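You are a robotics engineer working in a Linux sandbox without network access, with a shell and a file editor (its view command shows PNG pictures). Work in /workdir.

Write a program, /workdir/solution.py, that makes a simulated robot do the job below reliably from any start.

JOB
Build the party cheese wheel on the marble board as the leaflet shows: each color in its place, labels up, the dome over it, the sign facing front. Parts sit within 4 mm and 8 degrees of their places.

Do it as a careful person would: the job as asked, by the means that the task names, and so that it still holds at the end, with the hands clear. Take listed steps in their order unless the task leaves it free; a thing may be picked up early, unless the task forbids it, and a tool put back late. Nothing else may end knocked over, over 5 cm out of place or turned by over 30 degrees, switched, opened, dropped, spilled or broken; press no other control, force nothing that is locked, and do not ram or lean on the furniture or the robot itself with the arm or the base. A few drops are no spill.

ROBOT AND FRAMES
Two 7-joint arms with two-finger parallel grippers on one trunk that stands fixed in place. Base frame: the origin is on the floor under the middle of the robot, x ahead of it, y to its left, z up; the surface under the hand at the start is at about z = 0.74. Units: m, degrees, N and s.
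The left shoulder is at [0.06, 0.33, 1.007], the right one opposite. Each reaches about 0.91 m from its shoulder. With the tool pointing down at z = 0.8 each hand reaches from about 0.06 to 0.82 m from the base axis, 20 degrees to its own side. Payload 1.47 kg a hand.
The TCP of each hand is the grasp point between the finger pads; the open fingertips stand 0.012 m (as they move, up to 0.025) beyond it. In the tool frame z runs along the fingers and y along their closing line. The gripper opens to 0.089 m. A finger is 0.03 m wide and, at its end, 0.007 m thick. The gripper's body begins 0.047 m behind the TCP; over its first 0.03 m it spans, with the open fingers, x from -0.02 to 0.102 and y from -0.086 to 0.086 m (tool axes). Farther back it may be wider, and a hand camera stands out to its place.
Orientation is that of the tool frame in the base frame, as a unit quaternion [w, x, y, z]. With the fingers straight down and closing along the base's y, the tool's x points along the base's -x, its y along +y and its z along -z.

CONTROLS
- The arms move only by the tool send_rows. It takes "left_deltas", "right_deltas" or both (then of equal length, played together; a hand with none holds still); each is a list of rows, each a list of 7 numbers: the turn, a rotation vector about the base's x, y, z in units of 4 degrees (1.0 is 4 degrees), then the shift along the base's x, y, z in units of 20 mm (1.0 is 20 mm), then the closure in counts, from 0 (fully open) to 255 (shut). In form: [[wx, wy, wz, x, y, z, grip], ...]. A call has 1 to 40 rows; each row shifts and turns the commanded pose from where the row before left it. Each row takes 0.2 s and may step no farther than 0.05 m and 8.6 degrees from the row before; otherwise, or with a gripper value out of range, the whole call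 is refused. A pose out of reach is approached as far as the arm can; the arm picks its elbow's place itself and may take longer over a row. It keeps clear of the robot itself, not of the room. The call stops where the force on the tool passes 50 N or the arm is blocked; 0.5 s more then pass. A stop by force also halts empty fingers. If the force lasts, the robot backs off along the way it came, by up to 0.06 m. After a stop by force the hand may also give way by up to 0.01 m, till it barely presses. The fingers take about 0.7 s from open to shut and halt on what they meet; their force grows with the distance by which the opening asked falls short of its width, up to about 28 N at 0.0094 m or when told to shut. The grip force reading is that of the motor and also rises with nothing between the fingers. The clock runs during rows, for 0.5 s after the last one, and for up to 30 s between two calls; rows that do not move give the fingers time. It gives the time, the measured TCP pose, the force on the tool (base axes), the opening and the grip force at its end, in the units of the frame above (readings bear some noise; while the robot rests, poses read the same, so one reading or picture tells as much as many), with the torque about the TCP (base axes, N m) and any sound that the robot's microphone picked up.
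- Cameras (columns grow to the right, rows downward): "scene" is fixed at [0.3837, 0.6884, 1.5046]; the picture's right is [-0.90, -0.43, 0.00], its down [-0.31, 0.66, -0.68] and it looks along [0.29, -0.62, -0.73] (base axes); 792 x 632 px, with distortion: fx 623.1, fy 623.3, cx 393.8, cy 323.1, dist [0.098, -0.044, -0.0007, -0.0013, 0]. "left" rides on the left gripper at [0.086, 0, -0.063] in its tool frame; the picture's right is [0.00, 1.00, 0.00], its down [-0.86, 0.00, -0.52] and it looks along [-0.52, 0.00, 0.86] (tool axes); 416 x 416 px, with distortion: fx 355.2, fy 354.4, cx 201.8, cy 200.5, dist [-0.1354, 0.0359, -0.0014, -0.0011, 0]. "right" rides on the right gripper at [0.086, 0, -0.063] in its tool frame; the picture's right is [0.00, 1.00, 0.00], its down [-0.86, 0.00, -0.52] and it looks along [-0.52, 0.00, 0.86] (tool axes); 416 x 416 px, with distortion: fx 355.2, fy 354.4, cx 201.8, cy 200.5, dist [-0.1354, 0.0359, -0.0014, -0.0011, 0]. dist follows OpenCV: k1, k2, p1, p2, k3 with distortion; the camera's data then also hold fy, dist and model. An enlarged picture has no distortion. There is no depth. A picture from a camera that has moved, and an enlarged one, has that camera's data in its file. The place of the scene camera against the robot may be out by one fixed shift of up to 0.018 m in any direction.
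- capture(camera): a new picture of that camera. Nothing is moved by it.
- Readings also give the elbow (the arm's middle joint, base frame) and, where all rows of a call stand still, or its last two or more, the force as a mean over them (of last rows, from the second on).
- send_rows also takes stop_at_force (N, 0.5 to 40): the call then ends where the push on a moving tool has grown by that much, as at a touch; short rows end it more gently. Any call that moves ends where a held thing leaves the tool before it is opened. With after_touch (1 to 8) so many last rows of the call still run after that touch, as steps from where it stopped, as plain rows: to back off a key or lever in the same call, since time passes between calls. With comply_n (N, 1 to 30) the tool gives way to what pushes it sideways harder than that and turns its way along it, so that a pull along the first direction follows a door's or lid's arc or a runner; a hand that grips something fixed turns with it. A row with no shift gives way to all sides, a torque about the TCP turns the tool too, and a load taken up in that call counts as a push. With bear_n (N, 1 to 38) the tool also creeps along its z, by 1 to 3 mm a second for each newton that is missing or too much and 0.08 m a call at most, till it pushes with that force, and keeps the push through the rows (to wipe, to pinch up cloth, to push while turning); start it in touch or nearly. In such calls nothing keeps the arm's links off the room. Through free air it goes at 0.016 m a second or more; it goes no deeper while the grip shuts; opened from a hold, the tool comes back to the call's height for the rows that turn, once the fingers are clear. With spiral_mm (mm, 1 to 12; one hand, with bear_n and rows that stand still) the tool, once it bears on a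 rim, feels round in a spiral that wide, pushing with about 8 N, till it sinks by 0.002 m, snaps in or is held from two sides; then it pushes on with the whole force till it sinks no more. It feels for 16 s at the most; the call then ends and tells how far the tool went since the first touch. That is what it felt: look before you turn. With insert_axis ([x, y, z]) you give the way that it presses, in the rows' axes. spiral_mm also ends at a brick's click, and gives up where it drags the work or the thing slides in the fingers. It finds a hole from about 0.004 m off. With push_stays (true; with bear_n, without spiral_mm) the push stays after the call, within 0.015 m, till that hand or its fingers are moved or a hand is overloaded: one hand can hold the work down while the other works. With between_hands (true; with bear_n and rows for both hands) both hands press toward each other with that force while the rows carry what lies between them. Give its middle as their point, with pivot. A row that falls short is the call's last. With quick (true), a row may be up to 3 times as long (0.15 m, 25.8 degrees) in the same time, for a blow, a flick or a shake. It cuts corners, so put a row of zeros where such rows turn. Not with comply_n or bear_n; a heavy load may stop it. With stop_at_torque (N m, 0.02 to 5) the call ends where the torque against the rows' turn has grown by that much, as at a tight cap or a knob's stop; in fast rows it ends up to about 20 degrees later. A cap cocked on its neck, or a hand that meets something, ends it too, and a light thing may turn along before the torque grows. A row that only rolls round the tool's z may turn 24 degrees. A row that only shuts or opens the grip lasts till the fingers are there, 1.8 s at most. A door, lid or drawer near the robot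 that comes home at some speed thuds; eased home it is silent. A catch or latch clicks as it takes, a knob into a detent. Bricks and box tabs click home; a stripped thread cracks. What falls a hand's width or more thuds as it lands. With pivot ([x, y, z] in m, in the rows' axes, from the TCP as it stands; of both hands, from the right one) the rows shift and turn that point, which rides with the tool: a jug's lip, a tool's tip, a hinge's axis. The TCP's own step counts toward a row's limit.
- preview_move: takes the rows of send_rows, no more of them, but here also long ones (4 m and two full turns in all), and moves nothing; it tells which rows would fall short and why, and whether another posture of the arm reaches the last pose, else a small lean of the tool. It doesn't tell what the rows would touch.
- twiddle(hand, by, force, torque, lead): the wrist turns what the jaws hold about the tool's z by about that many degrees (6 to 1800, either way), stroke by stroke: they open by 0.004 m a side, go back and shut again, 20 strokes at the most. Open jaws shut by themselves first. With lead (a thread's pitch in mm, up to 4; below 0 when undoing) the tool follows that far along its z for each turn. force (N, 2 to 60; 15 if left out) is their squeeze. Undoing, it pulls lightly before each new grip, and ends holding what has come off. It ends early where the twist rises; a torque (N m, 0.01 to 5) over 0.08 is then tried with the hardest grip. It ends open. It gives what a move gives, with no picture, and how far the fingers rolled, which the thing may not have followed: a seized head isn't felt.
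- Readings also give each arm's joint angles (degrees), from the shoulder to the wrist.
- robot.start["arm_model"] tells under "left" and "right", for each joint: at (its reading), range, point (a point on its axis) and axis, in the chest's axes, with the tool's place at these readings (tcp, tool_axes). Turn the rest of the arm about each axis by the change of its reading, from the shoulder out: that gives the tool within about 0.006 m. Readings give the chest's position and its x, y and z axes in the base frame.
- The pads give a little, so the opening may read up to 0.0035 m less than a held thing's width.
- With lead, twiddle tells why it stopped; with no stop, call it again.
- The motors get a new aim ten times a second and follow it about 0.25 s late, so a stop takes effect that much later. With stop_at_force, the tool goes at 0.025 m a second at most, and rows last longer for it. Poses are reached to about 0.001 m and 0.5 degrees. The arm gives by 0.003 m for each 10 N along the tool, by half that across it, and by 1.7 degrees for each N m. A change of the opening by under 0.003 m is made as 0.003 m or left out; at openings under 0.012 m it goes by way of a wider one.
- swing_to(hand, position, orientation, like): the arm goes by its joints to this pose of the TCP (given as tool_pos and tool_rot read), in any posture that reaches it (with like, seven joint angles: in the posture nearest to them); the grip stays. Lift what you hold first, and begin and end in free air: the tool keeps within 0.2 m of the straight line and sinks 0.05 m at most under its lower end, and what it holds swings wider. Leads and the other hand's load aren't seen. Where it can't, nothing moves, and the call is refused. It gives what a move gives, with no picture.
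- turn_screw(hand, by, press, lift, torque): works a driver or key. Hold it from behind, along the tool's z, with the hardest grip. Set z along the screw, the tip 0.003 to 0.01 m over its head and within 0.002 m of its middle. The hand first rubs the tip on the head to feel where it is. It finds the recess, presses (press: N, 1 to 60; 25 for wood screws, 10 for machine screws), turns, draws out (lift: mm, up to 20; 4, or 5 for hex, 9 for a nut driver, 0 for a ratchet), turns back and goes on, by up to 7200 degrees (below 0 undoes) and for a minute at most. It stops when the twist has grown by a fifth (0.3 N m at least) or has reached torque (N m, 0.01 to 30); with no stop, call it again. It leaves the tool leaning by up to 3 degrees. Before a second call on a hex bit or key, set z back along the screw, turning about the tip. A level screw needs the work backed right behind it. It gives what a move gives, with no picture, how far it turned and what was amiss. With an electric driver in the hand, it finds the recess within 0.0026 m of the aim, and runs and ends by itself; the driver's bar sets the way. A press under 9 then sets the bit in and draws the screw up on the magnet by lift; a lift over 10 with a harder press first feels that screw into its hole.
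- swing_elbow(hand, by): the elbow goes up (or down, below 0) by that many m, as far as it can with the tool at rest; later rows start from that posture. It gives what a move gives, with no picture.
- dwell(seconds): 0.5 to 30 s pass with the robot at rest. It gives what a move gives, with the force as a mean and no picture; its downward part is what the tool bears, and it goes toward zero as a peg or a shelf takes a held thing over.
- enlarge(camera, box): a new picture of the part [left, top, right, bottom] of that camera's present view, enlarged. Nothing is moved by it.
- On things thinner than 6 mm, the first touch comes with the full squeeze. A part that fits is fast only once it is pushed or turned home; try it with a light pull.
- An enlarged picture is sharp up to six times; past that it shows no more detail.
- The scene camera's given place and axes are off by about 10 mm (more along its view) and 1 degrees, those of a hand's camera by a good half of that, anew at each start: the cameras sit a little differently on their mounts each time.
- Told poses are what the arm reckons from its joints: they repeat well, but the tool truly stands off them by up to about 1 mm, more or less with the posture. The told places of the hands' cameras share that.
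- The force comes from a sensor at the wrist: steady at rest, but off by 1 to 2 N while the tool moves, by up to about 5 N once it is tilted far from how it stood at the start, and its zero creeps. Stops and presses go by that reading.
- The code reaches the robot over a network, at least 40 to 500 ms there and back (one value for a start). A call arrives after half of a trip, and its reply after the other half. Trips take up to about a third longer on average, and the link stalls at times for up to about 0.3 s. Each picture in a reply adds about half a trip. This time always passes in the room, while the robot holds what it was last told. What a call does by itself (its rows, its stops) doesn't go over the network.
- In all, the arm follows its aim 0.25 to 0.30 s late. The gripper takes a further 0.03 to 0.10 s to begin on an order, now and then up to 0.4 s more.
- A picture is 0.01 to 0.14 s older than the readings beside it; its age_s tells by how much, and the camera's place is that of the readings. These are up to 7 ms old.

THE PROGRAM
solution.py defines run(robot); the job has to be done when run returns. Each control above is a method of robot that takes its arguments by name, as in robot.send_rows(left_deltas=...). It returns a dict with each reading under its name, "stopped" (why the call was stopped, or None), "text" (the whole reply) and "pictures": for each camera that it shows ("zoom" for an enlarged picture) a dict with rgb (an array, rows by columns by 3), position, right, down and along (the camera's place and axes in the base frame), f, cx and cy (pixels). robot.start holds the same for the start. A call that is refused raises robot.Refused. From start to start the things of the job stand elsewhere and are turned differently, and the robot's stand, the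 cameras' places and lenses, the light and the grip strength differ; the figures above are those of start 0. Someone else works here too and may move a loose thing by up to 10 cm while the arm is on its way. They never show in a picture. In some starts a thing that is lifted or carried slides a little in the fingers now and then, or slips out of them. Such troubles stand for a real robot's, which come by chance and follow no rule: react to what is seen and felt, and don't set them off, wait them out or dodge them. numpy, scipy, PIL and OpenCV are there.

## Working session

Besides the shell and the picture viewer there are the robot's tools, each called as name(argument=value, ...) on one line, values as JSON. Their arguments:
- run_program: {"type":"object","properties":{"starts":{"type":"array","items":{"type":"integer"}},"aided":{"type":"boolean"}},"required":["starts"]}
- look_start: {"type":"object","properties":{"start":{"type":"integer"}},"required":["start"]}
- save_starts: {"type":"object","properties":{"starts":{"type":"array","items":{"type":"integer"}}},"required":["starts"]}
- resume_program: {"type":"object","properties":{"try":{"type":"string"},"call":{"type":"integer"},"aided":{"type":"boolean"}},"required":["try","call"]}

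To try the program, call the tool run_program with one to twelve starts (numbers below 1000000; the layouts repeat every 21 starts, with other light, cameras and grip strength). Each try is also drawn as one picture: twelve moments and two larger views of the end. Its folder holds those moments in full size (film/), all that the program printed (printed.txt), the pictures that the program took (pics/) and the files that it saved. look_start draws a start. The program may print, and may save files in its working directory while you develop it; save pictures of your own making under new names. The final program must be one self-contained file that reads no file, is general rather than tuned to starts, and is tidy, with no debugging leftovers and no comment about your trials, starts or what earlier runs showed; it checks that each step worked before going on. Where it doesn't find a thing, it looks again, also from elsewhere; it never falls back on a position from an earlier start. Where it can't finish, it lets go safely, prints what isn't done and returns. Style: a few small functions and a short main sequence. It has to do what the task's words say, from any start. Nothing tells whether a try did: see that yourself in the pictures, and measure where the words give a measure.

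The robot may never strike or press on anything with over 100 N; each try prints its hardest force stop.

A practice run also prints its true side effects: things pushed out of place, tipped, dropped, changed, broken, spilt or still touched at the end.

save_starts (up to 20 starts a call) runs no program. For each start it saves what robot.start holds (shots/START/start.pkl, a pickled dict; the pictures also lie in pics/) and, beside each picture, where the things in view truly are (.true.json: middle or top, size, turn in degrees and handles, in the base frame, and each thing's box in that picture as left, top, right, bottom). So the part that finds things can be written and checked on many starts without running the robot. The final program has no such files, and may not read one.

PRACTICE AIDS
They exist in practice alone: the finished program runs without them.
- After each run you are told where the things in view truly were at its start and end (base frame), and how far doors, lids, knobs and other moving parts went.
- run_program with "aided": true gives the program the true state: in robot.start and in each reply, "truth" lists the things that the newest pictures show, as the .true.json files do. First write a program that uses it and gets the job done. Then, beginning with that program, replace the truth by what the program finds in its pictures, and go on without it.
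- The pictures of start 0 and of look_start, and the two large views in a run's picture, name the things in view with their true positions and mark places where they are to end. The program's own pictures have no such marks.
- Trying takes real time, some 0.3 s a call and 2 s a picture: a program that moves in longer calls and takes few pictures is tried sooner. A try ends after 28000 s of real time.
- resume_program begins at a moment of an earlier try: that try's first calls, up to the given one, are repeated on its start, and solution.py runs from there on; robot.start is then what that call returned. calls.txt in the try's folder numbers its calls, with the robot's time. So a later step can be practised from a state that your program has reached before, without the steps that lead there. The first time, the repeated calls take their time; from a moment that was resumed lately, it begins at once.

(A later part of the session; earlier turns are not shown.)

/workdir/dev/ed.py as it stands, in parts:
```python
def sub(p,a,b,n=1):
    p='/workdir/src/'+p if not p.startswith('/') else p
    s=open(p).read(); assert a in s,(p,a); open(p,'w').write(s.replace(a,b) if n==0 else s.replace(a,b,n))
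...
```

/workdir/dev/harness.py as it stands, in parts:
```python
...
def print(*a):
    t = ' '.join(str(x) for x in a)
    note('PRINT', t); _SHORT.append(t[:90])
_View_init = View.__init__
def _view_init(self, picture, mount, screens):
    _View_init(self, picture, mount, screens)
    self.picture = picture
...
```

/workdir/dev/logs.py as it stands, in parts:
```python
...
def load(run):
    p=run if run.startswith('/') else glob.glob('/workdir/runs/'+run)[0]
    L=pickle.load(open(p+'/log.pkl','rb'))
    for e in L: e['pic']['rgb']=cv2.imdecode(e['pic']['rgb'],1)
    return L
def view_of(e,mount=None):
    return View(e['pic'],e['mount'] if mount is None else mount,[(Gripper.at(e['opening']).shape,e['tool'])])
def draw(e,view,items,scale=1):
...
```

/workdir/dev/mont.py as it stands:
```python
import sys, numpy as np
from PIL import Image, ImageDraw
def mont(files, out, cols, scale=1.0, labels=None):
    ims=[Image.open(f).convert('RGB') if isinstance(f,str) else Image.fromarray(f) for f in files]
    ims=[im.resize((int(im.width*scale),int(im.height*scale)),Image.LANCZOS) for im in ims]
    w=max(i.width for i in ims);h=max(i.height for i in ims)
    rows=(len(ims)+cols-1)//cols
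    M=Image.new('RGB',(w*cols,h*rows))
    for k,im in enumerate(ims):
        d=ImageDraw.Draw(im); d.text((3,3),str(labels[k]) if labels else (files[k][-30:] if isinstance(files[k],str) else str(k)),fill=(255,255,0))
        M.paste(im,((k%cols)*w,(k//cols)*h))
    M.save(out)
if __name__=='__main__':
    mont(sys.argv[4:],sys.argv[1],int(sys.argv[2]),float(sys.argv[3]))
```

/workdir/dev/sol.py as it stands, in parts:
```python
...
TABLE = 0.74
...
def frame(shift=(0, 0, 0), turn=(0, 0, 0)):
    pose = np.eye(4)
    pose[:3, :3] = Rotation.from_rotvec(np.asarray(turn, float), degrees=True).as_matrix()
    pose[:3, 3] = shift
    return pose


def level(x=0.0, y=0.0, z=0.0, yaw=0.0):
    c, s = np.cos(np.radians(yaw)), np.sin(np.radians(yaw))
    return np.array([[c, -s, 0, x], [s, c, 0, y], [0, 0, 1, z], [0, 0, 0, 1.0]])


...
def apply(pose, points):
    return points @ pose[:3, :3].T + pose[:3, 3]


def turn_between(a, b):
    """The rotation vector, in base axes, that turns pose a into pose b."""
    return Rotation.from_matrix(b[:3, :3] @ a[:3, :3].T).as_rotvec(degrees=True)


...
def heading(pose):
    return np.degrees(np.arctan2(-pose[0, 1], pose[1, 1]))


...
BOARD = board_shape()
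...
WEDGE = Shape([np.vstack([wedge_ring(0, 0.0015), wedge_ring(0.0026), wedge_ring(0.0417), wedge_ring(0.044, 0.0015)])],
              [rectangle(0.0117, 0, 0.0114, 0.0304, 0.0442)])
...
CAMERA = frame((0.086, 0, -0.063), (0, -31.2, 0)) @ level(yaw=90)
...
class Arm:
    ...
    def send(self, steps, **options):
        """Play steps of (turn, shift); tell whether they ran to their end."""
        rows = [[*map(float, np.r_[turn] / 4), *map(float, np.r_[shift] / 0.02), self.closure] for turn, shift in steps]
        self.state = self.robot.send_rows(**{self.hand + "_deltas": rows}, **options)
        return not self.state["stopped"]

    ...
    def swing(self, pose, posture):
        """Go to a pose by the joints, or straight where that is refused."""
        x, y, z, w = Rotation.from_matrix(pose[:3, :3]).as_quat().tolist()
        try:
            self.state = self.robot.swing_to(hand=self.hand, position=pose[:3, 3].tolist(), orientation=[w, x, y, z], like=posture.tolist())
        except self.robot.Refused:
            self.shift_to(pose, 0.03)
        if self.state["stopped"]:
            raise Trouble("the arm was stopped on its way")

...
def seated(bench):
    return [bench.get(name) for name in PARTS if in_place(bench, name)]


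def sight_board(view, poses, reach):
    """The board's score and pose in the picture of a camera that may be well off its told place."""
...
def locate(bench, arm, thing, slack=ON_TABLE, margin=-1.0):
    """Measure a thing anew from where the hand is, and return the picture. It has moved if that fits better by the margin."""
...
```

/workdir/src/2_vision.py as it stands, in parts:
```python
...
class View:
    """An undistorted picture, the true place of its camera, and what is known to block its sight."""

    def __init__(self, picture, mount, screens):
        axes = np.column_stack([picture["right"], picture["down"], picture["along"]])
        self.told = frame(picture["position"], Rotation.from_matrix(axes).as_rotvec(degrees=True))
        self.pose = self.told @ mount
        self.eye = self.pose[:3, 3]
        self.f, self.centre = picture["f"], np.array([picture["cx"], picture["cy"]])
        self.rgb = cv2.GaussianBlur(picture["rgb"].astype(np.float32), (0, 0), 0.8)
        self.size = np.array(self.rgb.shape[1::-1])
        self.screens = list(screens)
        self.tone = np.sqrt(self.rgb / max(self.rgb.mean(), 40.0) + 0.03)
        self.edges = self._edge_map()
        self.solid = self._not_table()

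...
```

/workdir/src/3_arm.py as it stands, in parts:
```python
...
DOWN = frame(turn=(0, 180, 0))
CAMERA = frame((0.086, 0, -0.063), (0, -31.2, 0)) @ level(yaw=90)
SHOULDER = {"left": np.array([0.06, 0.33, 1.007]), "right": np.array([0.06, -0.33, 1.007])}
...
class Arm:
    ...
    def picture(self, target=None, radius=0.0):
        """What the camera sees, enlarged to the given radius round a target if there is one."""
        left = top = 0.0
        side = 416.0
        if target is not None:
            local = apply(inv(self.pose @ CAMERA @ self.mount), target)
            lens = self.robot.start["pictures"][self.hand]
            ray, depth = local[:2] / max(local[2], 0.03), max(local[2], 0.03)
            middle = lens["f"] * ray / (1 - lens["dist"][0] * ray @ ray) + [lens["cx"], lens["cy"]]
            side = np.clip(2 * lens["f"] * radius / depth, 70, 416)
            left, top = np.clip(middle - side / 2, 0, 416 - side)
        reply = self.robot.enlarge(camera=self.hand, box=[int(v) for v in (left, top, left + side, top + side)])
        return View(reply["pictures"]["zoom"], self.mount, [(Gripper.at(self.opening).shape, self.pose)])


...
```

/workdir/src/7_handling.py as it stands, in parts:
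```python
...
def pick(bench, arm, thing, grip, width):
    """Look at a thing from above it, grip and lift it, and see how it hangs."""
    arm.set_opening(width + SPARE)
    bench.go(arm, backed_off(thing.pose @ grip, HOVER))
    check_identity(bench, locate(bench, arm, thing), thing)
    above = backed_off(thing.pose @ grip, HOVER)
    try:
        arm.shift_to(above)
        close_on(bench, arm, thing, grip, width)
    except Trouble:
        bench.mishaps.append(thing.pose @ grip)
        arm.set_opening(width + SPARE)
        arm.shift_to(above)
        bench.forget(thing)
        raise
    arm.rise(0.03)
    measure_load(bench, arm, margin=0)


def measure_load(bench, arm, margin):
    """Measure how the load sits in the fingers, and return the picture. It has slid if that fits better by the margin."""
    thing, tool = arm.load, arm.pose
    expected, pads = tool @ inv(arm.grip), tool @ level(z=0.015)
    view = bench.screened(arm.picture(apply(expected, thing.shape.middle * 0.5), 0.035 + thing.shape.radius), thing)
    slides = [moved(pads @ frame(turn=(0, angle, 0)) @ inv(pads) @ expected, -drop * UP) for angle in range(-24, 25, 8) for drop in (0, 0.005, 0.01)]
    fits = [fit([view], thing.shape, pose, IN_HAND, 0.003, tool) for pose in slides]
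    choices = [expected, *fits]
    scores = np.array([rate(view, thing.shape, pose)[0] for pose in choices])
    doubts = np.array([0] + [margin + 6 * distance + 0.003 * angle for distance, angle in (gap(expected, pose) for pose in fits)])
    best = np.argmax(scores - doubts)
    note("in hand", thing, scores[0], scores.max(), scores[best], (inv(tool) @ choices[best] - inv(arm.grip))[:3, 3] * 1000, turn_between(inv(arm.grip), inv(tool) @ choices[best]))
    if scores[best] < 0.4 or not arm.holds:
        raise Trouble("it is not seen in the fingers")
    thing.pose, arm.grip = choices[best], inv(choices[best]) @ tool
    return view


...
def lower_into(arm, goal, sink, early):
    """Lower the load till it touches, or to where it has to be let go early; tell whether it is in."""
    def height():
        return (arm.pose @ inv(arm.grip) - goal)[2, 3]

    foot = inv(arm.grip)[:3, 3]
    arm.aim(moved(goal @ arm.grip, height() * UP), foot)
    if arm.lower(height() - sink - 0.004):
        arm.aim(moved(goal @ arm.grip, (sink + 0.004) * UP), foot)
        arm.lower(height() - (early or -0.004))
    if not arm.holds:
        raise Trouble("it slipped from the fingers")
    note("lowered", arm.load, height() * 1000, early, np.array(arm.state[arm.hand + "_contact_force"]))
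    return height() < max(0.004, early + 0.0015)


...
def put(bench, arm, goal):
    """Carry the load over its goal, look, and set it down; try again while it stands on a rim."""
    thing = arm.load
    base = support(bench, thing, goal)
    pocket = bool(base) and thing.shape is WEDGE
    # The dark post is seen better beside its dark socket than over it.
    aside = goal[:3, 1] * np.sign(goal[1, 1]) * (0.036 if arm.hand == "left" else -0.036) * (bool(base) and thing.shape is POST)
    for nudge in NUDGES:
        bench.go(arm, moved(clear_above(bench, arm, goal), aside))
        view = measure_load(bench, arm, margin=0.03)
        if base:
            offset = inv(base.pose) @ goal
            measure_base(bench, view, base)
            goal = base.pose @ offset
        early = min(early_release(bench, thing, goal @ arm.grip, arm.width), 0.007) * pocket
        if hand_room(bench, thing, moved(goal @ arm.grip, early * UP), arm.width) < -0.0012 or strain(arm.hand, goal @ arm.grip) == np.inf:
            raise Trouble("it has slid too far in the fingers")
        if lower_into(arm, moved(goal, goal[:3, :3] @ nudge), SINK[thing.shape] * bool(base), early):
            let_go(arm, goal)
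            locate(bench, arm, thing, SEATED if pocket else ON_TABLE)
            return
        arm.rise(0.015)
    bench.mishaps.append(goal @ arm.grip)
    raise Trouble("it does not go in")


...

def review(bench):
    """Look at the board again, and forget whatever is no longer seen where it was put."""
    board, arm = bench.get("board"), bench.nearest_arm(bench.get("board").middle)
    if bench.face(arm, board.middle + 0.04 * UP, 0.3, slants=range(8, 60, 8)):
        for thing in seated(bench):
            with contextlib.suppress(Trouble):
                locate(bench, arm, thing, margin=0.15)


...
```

View /workdir/dev/m1.png

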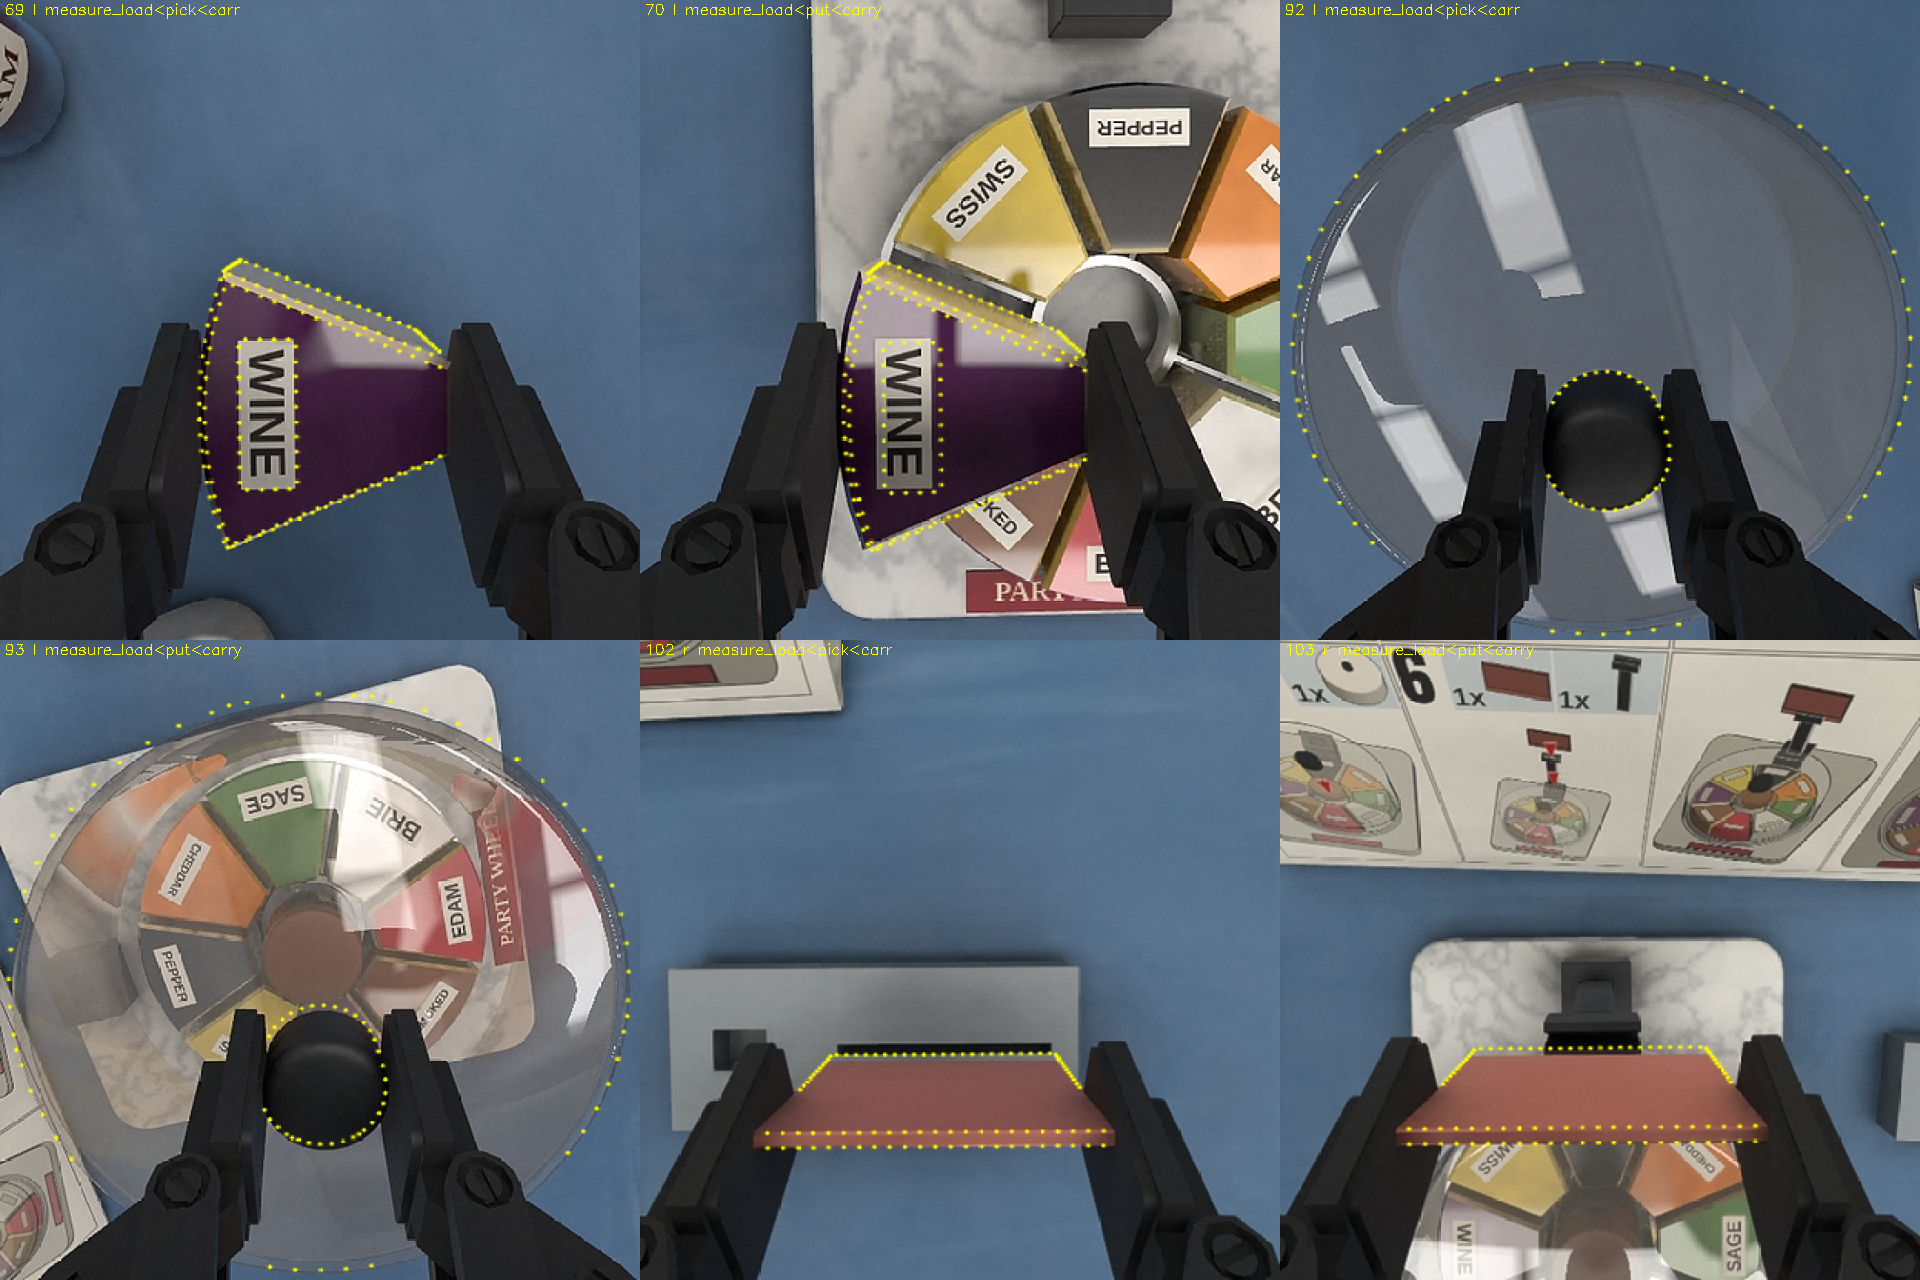

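```bash
cd /workdir/dev && cat > t_tmp.py <<'EOF'
from logs import *
np.set_printoptions(suppress=True,precision=2,linewidth=170)
def told(p):
    return frame(p['position'],Rotation.from_matrix(np.column_stack([p['right'],p['down'],p['along']])).as_rotvec(degrees=True))
for run in ('016_start1','016_start8','015_start3','015_start6'):
    L=pickle.load(open(f'/workdir/runs/{run}/log.pkl','rb'))
    for h in ('left','right'):
        E=[e for e in L if e['hand']==h]
        A=np.vstack([np.hstack([e['tool'][:3,:3],np.eye(3)]) for e in E]); y=np.hstack([(told(e['pic'])[:3,3]-e['tool'][:3,3])*1000 for e in E])
        x=np.linalg.lstsq(A,y,rcond=None)[0]; r=(y-A@x).reshape(-1,3)
        x0=np.linalg.lstsq(A[:,:3],y,rcond=None)[0]
        print(run,h,len(E),'tool',x[:3],'base',x[3:],'res',r.std(0),'rigid only',x0,(y-A[:,:3]@x0).reshape(-1,3).std(0))
        if run=='016_start8' and h=='left':
            for e in E[::2]: print('   ',e['tool'][:3,3]*1000,round(heading(e['tool'])),(told(e['pic'])[:3,3]-(e['tool']@CAMERA)[:3,3])*1000,turn_between(e['tool']@CAMERA,told(e['pic'])))
EOF
python3 t_tmp.py; python3 - <<'EOF'
import pickle
s=pickle.load(open('/workdir/shots/8/start.pkl','rb'))
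print({k:v for k,v in s['pictures']['left'].items() if k!='rgb'}); print(s['left_tool_pos'],s['left_tool_rot'])
EOF
```

```text
016_start1 left 69 tool [ 86.25  -0.01 -63.1 ] base [ 0.53  0.74 -0.93] res [0.15 0.14 0.16] rigid only [ 85.94  -0.6  -62.2 ] [0.35 0.36 0.18]
016_start1 right 60 tool [ 86.23  -0.06 -63.23] base [0.2  0.53 0.47] res [0.16 0.13 0.17] rigid only [ 86.58  -0.43 -63.55] [0.27 0.24 0.17]
016_start8 left 69 tool [ 86.04   0.12 -62.88] base [-0.02  1.01 -0.62] res [0.14 0.16 0.2 ] rigid only [ 85.58  -0.44 -62.45] [0.42 0.33 0.23]
    [548.7 -26.1 964.1] 25 [-0.3   0.94 -0.31] [-0.11  0.03 -0.01]
    [583.1  26.7 945.2] 150 [ 0.15  1.19 -0.47] [-0.03 -0.08  0.  ]
    [612.   83.4 964.6] -85 [ 0.03  1.   -0.94] [ 0.01 -0.06 -0.06]
    [ 699.2  345.1 1081.5] -179 [ 0.09  0.99 -0.91] [-0.   -0.05 -0.03]
    [ 699.2  345.1 1081.5] -179 [ 0.09  0.99 -0.91] [ 0.   -0.05 -0.03]
    [ 398.6  326.5 1081.2] 179 [-0.03  0.73 -0.57] [-0.03 -0.17 -0.13]
    [ 398.6  326.5 1081.2] 179 [-0.03  0.73 -0.57] [-0.03 -0.17 -0.13]
    [ 408.5   32.5 1081. ] 140 [-0.15  1.1  -0.35] [-0.07 -0.1  -0.  ]
    [ 408.5   32.5 1081. ] 140 [-0.15  1.1  -0.35] [-0.07 -0.1  -0.  ]
    [ 702.3   23.7 1082. ] 154 [ 0.01  0.63 -0.81] [ 0.   -0.06 -0.04]
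    [727.7 163.6 844.9] 74 [-0.21  1.15 -0.87] [-0.09 -0.05 -0.01]
    [728.2 165.3 820.1] 73 [ 0.03  1.03 -0.97] [-0.05  0.03  0.01]
    [656.2   0.6 864.9] 90 [-0.43  1.05 -0.84] [-0.12 -0.06 -0.07]
    [497.3 310.7 781.2] 157 [-0.19  1.01 -0.59] [-0.1  -0.17  0.01]
    [630.9 -37.9 863.3] 45 [-0.22  0.94 -0.88] [-0.07  0.02  0.01]
    [526.1 170.8 840.4] -173 [ 0.03  1.02 -0.79] [ 0.04 -0.09  0.01]
    [526.5 171.1 815.3] -173 [ 0.03  1.02 -1.19] [ 0.03 -0.08  0.03]
    [572.2  51.1 860.5] 45 [-0.21  0.87 -0.75] [-0.   -0.05  0.01]
    [ 443.6 -158.1  794.9] 69 [ 0.04  0.81 -0.84] [-0.06  0.1  -0.12]
    [596.3  60.6 875.7] 179 [ 0.03  0.78 -0.6 ] [ 0.06 -0.07 -0.02]
    [553.5  19.8 998.3] 180 [ 0.11  0.77 -0.6 ] [ 0.01 -0.1   0.04]
    [553.5  19.8 998.3] 180 [ 0.11  0.77 -0.6 ] [ 0.02 -0.1   0.05]
    [553.5  19.8 998.3] 180 [ 0.11  0.77 -0.6 ] [ 0.02 -0.1   0.05]
    [553.5  19.8 998.3] 180 [ 0.11  0.77 -0.6 ] [ 0.02 -0.1   0.05]
    [553.5  19.8 998.3] 180 [ 0.11  0.77 -0.6 ] [ 0.02 -0.1   0.04]
    [666.5 413.8 854.5] -108 [ 0.07  0.76 -0.25] [ 0.11 -0.1  -0.05]
    [601.    9.6 929.5] 76 [-0.09  1.   -0.61] [-0.14 -0.03 -0.08]
    [ 659.6   79.3 1057. ] 46 [-0.03  1.   -0.68] [-0.08  0.01 -0.06]
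    [ 699.4   79.8 1067.1] -136 [ 0.13  1.03 -0.95] [ 0.01 -0.18 -0.05]
    [553.9  20.4 998.2] 180 [ 0.19  0.78 -0.75] [ 0.06 -0.09 -0.02]
    [553.9  20.4 998.2] 180 [ 0.19  0.78 -0.75] [ 0.05 -0.09 -0.01]
    [553.9  20.4 998.2] 180 [ 0.19  0.78 -0.75] [ 0.05 -0.09 -0.01]
    [553.9  20.4 998.2] 180 [ 0.19  0.78 -0.75] [ 0.05 -0.09 -0.02]
    [553.9  20.4 998.2] 180 [ 0.19  0.78 -0.75] [ 0.05 -0.09 -0.01]
    [553.9  20.4 998.2] 180 [ 0.19  0.78 -0.75] [ 0.05 -0.09 -0.01]
016_start8 right 51 tool [ 86.07   0.05 -62.8 ] base [-0.38  0.57  0.88] res [0.17 0.19 0.17] rigid only [ 86.16  -0.26 -63.7 ] [0.34 0.26 0.18]
015_start3 left 66 tool [ 86.25   0.06 -63.13] base [-0.28 -0.57 -0.71] res [0.14 0.15 0.15] rigid only [ 85.85   0.54 -62.57] [0.29 0.29 0.16]
015_start3 right 48 tool [ 86.28  -0.01 -63.28] base [ 0.01 -0.46  0.25] res [0.15 0.13 0.14] rigid only [ 86.32   0.26 -63.51] [0.24 0.18 0.14]
015_start6 left 38 tool [ 86.17  -0.07 -63.18] base [ 0.63 -0.08 -0.67] res [0.17 0.14 0.14] rigid only [ 86.25  -0.15 -62.38] [0.25 0.26 0.17]
015_start6 right 78 tool [ 86.2   -0.03 -63.25] base [0.41 0.23 0.23] res [0.13 0.14 0.15] rigid only [ 86.54  -0.02 -63.3 ] [0.19 0.23 0.17]
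{'position': array([0.4674, 0.3469, 1.0955]), 'right': array([-7.e-04,  1.e+00, -7.e-04]), 'down': array([0.8548, 0.001 , 0.5188]), 'along': array([ 5.188e-01, -3.000e-04, -8.548e-01]), 'f': 355.2, 'cx': 201.8, 'cy': 200.5, 'fy': 354.4, 'dist': array([-0.1354,  0.0359, -0.0014, -0.0011,  0.    ]), 'model': 'radial', 'age_s': 0.112}
[0.5537, 0.3458, 1.0334] [0.001, -0.001, 1.0, 0.0]
```

```bash
cd /workdir/dev && cat > t_tmp.py <<'EOF'
from logs import *
np.set_printoptions(suppress=True,precision=2,linewidth=170)
def told(p):
    return frame(p['position'],Rotation.from_matrix(np.column_stack([p['right'],p['down'],p['along']])).as_rotvec(degrees=True))
for run in ('016_start1','016_start8','015_start3','015_start6','015_start2','015_start4','015_start5'):
    L=pickle.load(open(f'/workdir/runs/{run}/log.pkl','rb')); S=pickle.load(open(f'/workdir/runs/{run}/states.pkl','rb'))
    for h in ('left','right'):
        E=[e for e in L if e['hand']==h]
        A=np.vstack([np.hstack([e['tool'][:3,:3],np.eye(3)]) for e in E]); y=np.hstack([(told(e['pic'])[:3,3]-e['tool'][:3,3])*1000 for e in E])
        x=np.linalg.lstsq(A,y,rcond=None)[0]
        er=[np.subtract(b[3][h+'_tool_pos'],a[2]['position'])*1000 for a,b in zip(S,S[1:]) if a[1]=='swing_to' and a[2]['hand']==h and b[1]=='send_rows' and not a[3]['stopped']]
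        # board position error and height by free fits in late pictures, camera frame
        print(run,h,'cam-tool',x[3:],'read-asked',np.median(er,0),np.std(er,0),len(er))
EOF
python3 t_tmp.py; grep -h "^\[.*mount" ../runs/016*/notes.txt
```

```text
016_start1 left cam-tool [ 0.53  0.74 -0.93] read-asked [ 0.16 -0.    0.  ] [0.27 0.28 0.28] 32
016_start1 right cam-tool [0.2  0.53 0.47] read-asked [ 0.07 -0.08  0.04] [0.29 0.29 0.27] 35
016_start8 left cam-tool [-0.02  1.01 -0.62] read-asked [ 0.01  0.03 -0.01] [0.29 0.43 0.3 ] 30
016_start8 right cam-tool [-0.38  0.57  0.88] read-asked [-0.03  0.09  0.02] [0.26 0.28 0.29] 32
015_start3 left cam-tool [-0.28 -0.57 -0.71] read-asked [ 0.06 -0.09 -0.01] [0.29 0.33 0.2 ] 31
015_start3 right cam-tool [ 0.01 -0.46  0.25] read-asked [0.21 0.06 0.05] [0.28 0.16 0.21] 34
015_start6 left cam-tool [ 0.63 -0.08 -0.67] read-asked [-0.03  0.08  0.14] [0.28 0.36 0.28] 26
015_start6 right cam-tool [0.41 0.23 0.23] read-asked [ 0.   -0.06  0.  ] [0.26 0.28 0.27] 39
015_start2 left cam-tool [-0.19 -0.71 -0.96] read-asked [0.02 0.01 0.06] [0.22 0.28 0.26] 20
015_start2 right cam-tool [ 0.13 -0.5   0.29] read-asked [-0.06 -0.13 -0.02] [0.3  0.28 0.27] 53
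015_start4 left cam-tool [-0.82 -0.37 -0.86] read-asked [-0.    0.1  -0.02] [0.22 0.33 0.26] 31
015_start4 right cam-tool [-0.34 -0.48  0.37] read-asked [-0.01 -0.05 -0.06] [0.23 0.29 0.23] 37
015_start5 left cam-tool [-0.02 -0.66 -0.7 ] read-asked [0.08 0.   0.14] [0.3  0.25 0.36] 25
015_start5 right cam-tool [ 0.12 -0.45  0.28] read-asked [0.08 0.04 0.09] [0.25 0.26 0.25] 52
[c23 p5] mount right 5 [-0.0003, 0.0034, 0.0115, 0.0178, 0.3998, 0.1883, 0.65, 0.0058, 0.0218] 0.08828 0.2634
[c44 p10] mount left 5 [-0.0029, 0.0017, -0.004, 0.4035, -0.2219, -0.1766, 0.6518, 0.0065, 0.115] 0.1229 0.3569
[c24 p5] mount right 5 [0.0053, -0.0018, -0.0055, 0.6611, -0.3397, 0.5305, 0.6004, 0.0059, -0.0675] 0.1492 0.4689
[c45 p10] mount left 5 [-0.0046, 0.0004, -0.0108, -0.3745, 0.5394, 0.1317, 0.6001, 0.0058, -0.2144] 0.09879 0.2798
```

```bash
cd /workdir/dev && cat > t_tmp.py <<'EOF'
from logs import *
np.set_printoptions(suppress=True,precision=2,linewidth=170)
marks=BOARD.skin[::5]
for run in ('016_start1','016_start8','015_start3','015_start6','015_start2','015_start4','015_start5'):
    L=load(run)
    for h in ('left','right'):
        S=[]
        for e in L:
            if e['hand']==h and (e['caller'].startswith('calibrate') or 'measure_load<put' in e['caller'] and e['load'] in ('swiss','pepper','cheddar','sage','brie')):
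                v=view_of(e); bp=[p for n,s,p in e['things'] if n=='board'][0]
                if e['load']:
                    v.screens+=[(WEDGE,p) for n,s,p in e['things'] if s=='WEDGE' and n!=e['load']]+[(WEDGE,e['tool']@inv(e['grip']))]
                    continue
                sc,p=sight_board(v,[bp@level(yaw=y) for y in (0,-2,2)],.036)
                if sc>.75: S.append((v.told,e['tool']@CAMERA,apply(inv(v.pose)@p,marks)))
        out=[]
        for k in (0,1):
            def misfit(x):
                mount,place,slips=frame(x[:3],x[3:6]),level(*x[6:8],TABLE+x[9],x[8]),x[10:].reshape(-1,6)
                pairs=[(apply(inv(s[k]@frame(sl[:3]*.0002,sl[3:]*.04)@mount)@place,marks),s[2]) for s,sl in zip(S,slips)]
                an=np.array([a[:,:2]/a[:,2:]-b[:,:2]/b[:,2:] for a,b in pairs])
                return np.r_[an.ravel()/.002,x[:3]/.008,x[3:6]/.5,x[10:]]
            r=least_squares(misfit,np.r_[np.zeros(6),bp[:2,3],0,0,np.zeros(6*len(S))],x_scale='jac')
            out.append(f"{'cam tool'.split()[k]} xyz {r.x[6]*1000:.1f} {r.x[7]*1000:.1f} {r.x[9]*1000:+.1f} cost {r.cost:.1f}")
        print(run,h,len(S),*out,flush=True)
EOF
python3 t_tmp.py
```

```text
016_start1 left 5 cam xyz 652.0 6.4 -0.7 cost 7.7 tool xyz 651.1 5.5 +0.3 cost 9.6
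016_start1 right 5 cam xyz 649.9 5.7 +0.5 cost 4.2 tool xyz 649.5 4.8 +0.7 cost 7.3
016_start8 left 5 cam xyz 600.3 5.7 -1.0 cost 4.5 tool xyz 600.1 5.0 +0.2 cost 4.7
016_start8 right 5 cam xyz 600.4 5.9 +0.5 cost 12.3 tool xyz 600.4 5.5 +0.2 cost 9.9
015_start3 left 5 cam xyz 599.3 4.8 -0.5 cost 3.3 tool xyz 599.8 5.0 -0.2 cost 6.7
015_start3 right 5 cam xyz 599.6 4.4 +0.3 cost 5.4 tool xyz 599.6 4.5 +0.2 cost 6.7
015_start6 left 5 cam xyz 601.1 -95.1 -0.7 cost 8.8 tool xyz 600.3 -94.7 +0.0 cost 7.6
015_start6 right 5 cam xyz 600.9 -95.8 -0.2 cost 10.9 tool xyz 600.1 -95.8 -0.3 cost 9.1
015_start2 left 5 cam xyz 599.4 -47.8 -1.7 cost 23.0 tool xyz 600.2 -46.8 -1.1 cost 33.5
015_start2 right 5 cam xyz 599.7 -46.4 +1.2 cost 10.5 tool xyz 600.4 -45.4 -0.2 cost 3.9
015_start4 left 5 cam xyz 648.8 5.4 -0.5 cost 2.9 tool xyz 650.1 5.9 +0.8 cost 7.2
015_start4 right 5 cam xyz 649.2 4.6 +0.2 cost 5.1 tool xyz 650.0 5.3 +0.0 cost 5.4
015_start5 left 5 cam xyz 599.3 -145.5 -0.7 cost 5.2 tool xyz 599.7 -144.5 +0.2 cost 7.2
015_start5 right 5 cam xyz 600.5 -145.4 +0.6 cost 3.2 tool xyz 600.7 -144.9 +0.5 cost 9.5
```

```bash
cd /workdir/dev && python3 - <<'EOF'
from ed import *
sub('2_vision.py','''    """An undistorted picture, the true place of its camera, and what is known to block its sight."""

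    def __init__(self, picture, mount, screens):
        axes = np.column_stack([picture["right"], picture["down"], picture["along"]])
        self.told = frame(picture["position"], Rotation.from_matrix(axes).as_rotvec(degrees=True))
        self.pose = self.told @ mount
''','''    """An undistorted picture, the told and the true place of its camera, and what is known to block its sight."""

    def __init__(self, picture, told, mount, screens):
        self.told, self.pose = told, told @ mount
''')
sub('3_arm.py','return View(reply["pictures"]["zoom"], self.mount,','return View(reply["pictures"]["zoom"], self.pose @ CAMERA, self.mount,')
sub('3_arm.py','CAMERA = frame((0.086, 0, -0.063), (0, -31.2, 0))','CAMERA = frame((0.0862, 0, -0.0632), (0, -31.1, 0))')
sub('7_handling.py','return height() < max(0.004, early + 0.0015)','return height() < max(0.006, early + 0.0015)')
sub('7_handling.py','measure_load(bench, arm, margin=0)\n','measure_load(bench, arm)\n')
sub('7_handling.py','measure_load(bench, arm, margin=0.03)','measure_load(bench, arm)')
sub('7_handling.py','''def measure_load(bench, arm, margin):
    """Measure how the load sits in the fingers, and return the picture. It has slid if that fits better by the margin."""''','''def measure_load(bench, arm):
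    """Measure how the load sits in the fingers, and return the picture. The larger a slide, the clearer it has to show."""''')
sub('7_handling.py','[margin + 6 * distance + 0.003 * angle for','[0.01 + 10 * distance + 0.003 * angle for')
sub('7_handling.py','''def review(bench):
    """Look at the board again, and forget whatever is no longer seen where it was put."""''','''def review(bench, names):
    """Look at these parts again, and forget any that is no longer seen where it was put."""''')
sub('7_handling.py','''        for thing in seated(bench):
            with contextlib.suppress(Trouble):
                locate(bench, arm, thing, margin=0.15)''','''        for thing in filter(None, map(bench.get, names)):
            with contextlib.suppress(Trouble):
                locate(bench, arm, thing, margin=0.15)''')
sub('7_handling.py','        review(bench)\n','        review(bench, names)\n')
sub('/workdir/dev/harness.py','''def _view_init(self, picture, mount, screens):
    _View_init(self, picture, mount, screens)''','''def _view_init(self, picture, told, mount, screens):
    _View_init(self, picture, told, mount, screens)''')
sub('/workdir/dev/logs.py',"View(e['pic'],e['mount']","View(e['pic'],e['tool']@CAMERA,e['mount']")
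EOF
./build.sh; cp -r ../src src_017
```

```text
(no output)
```

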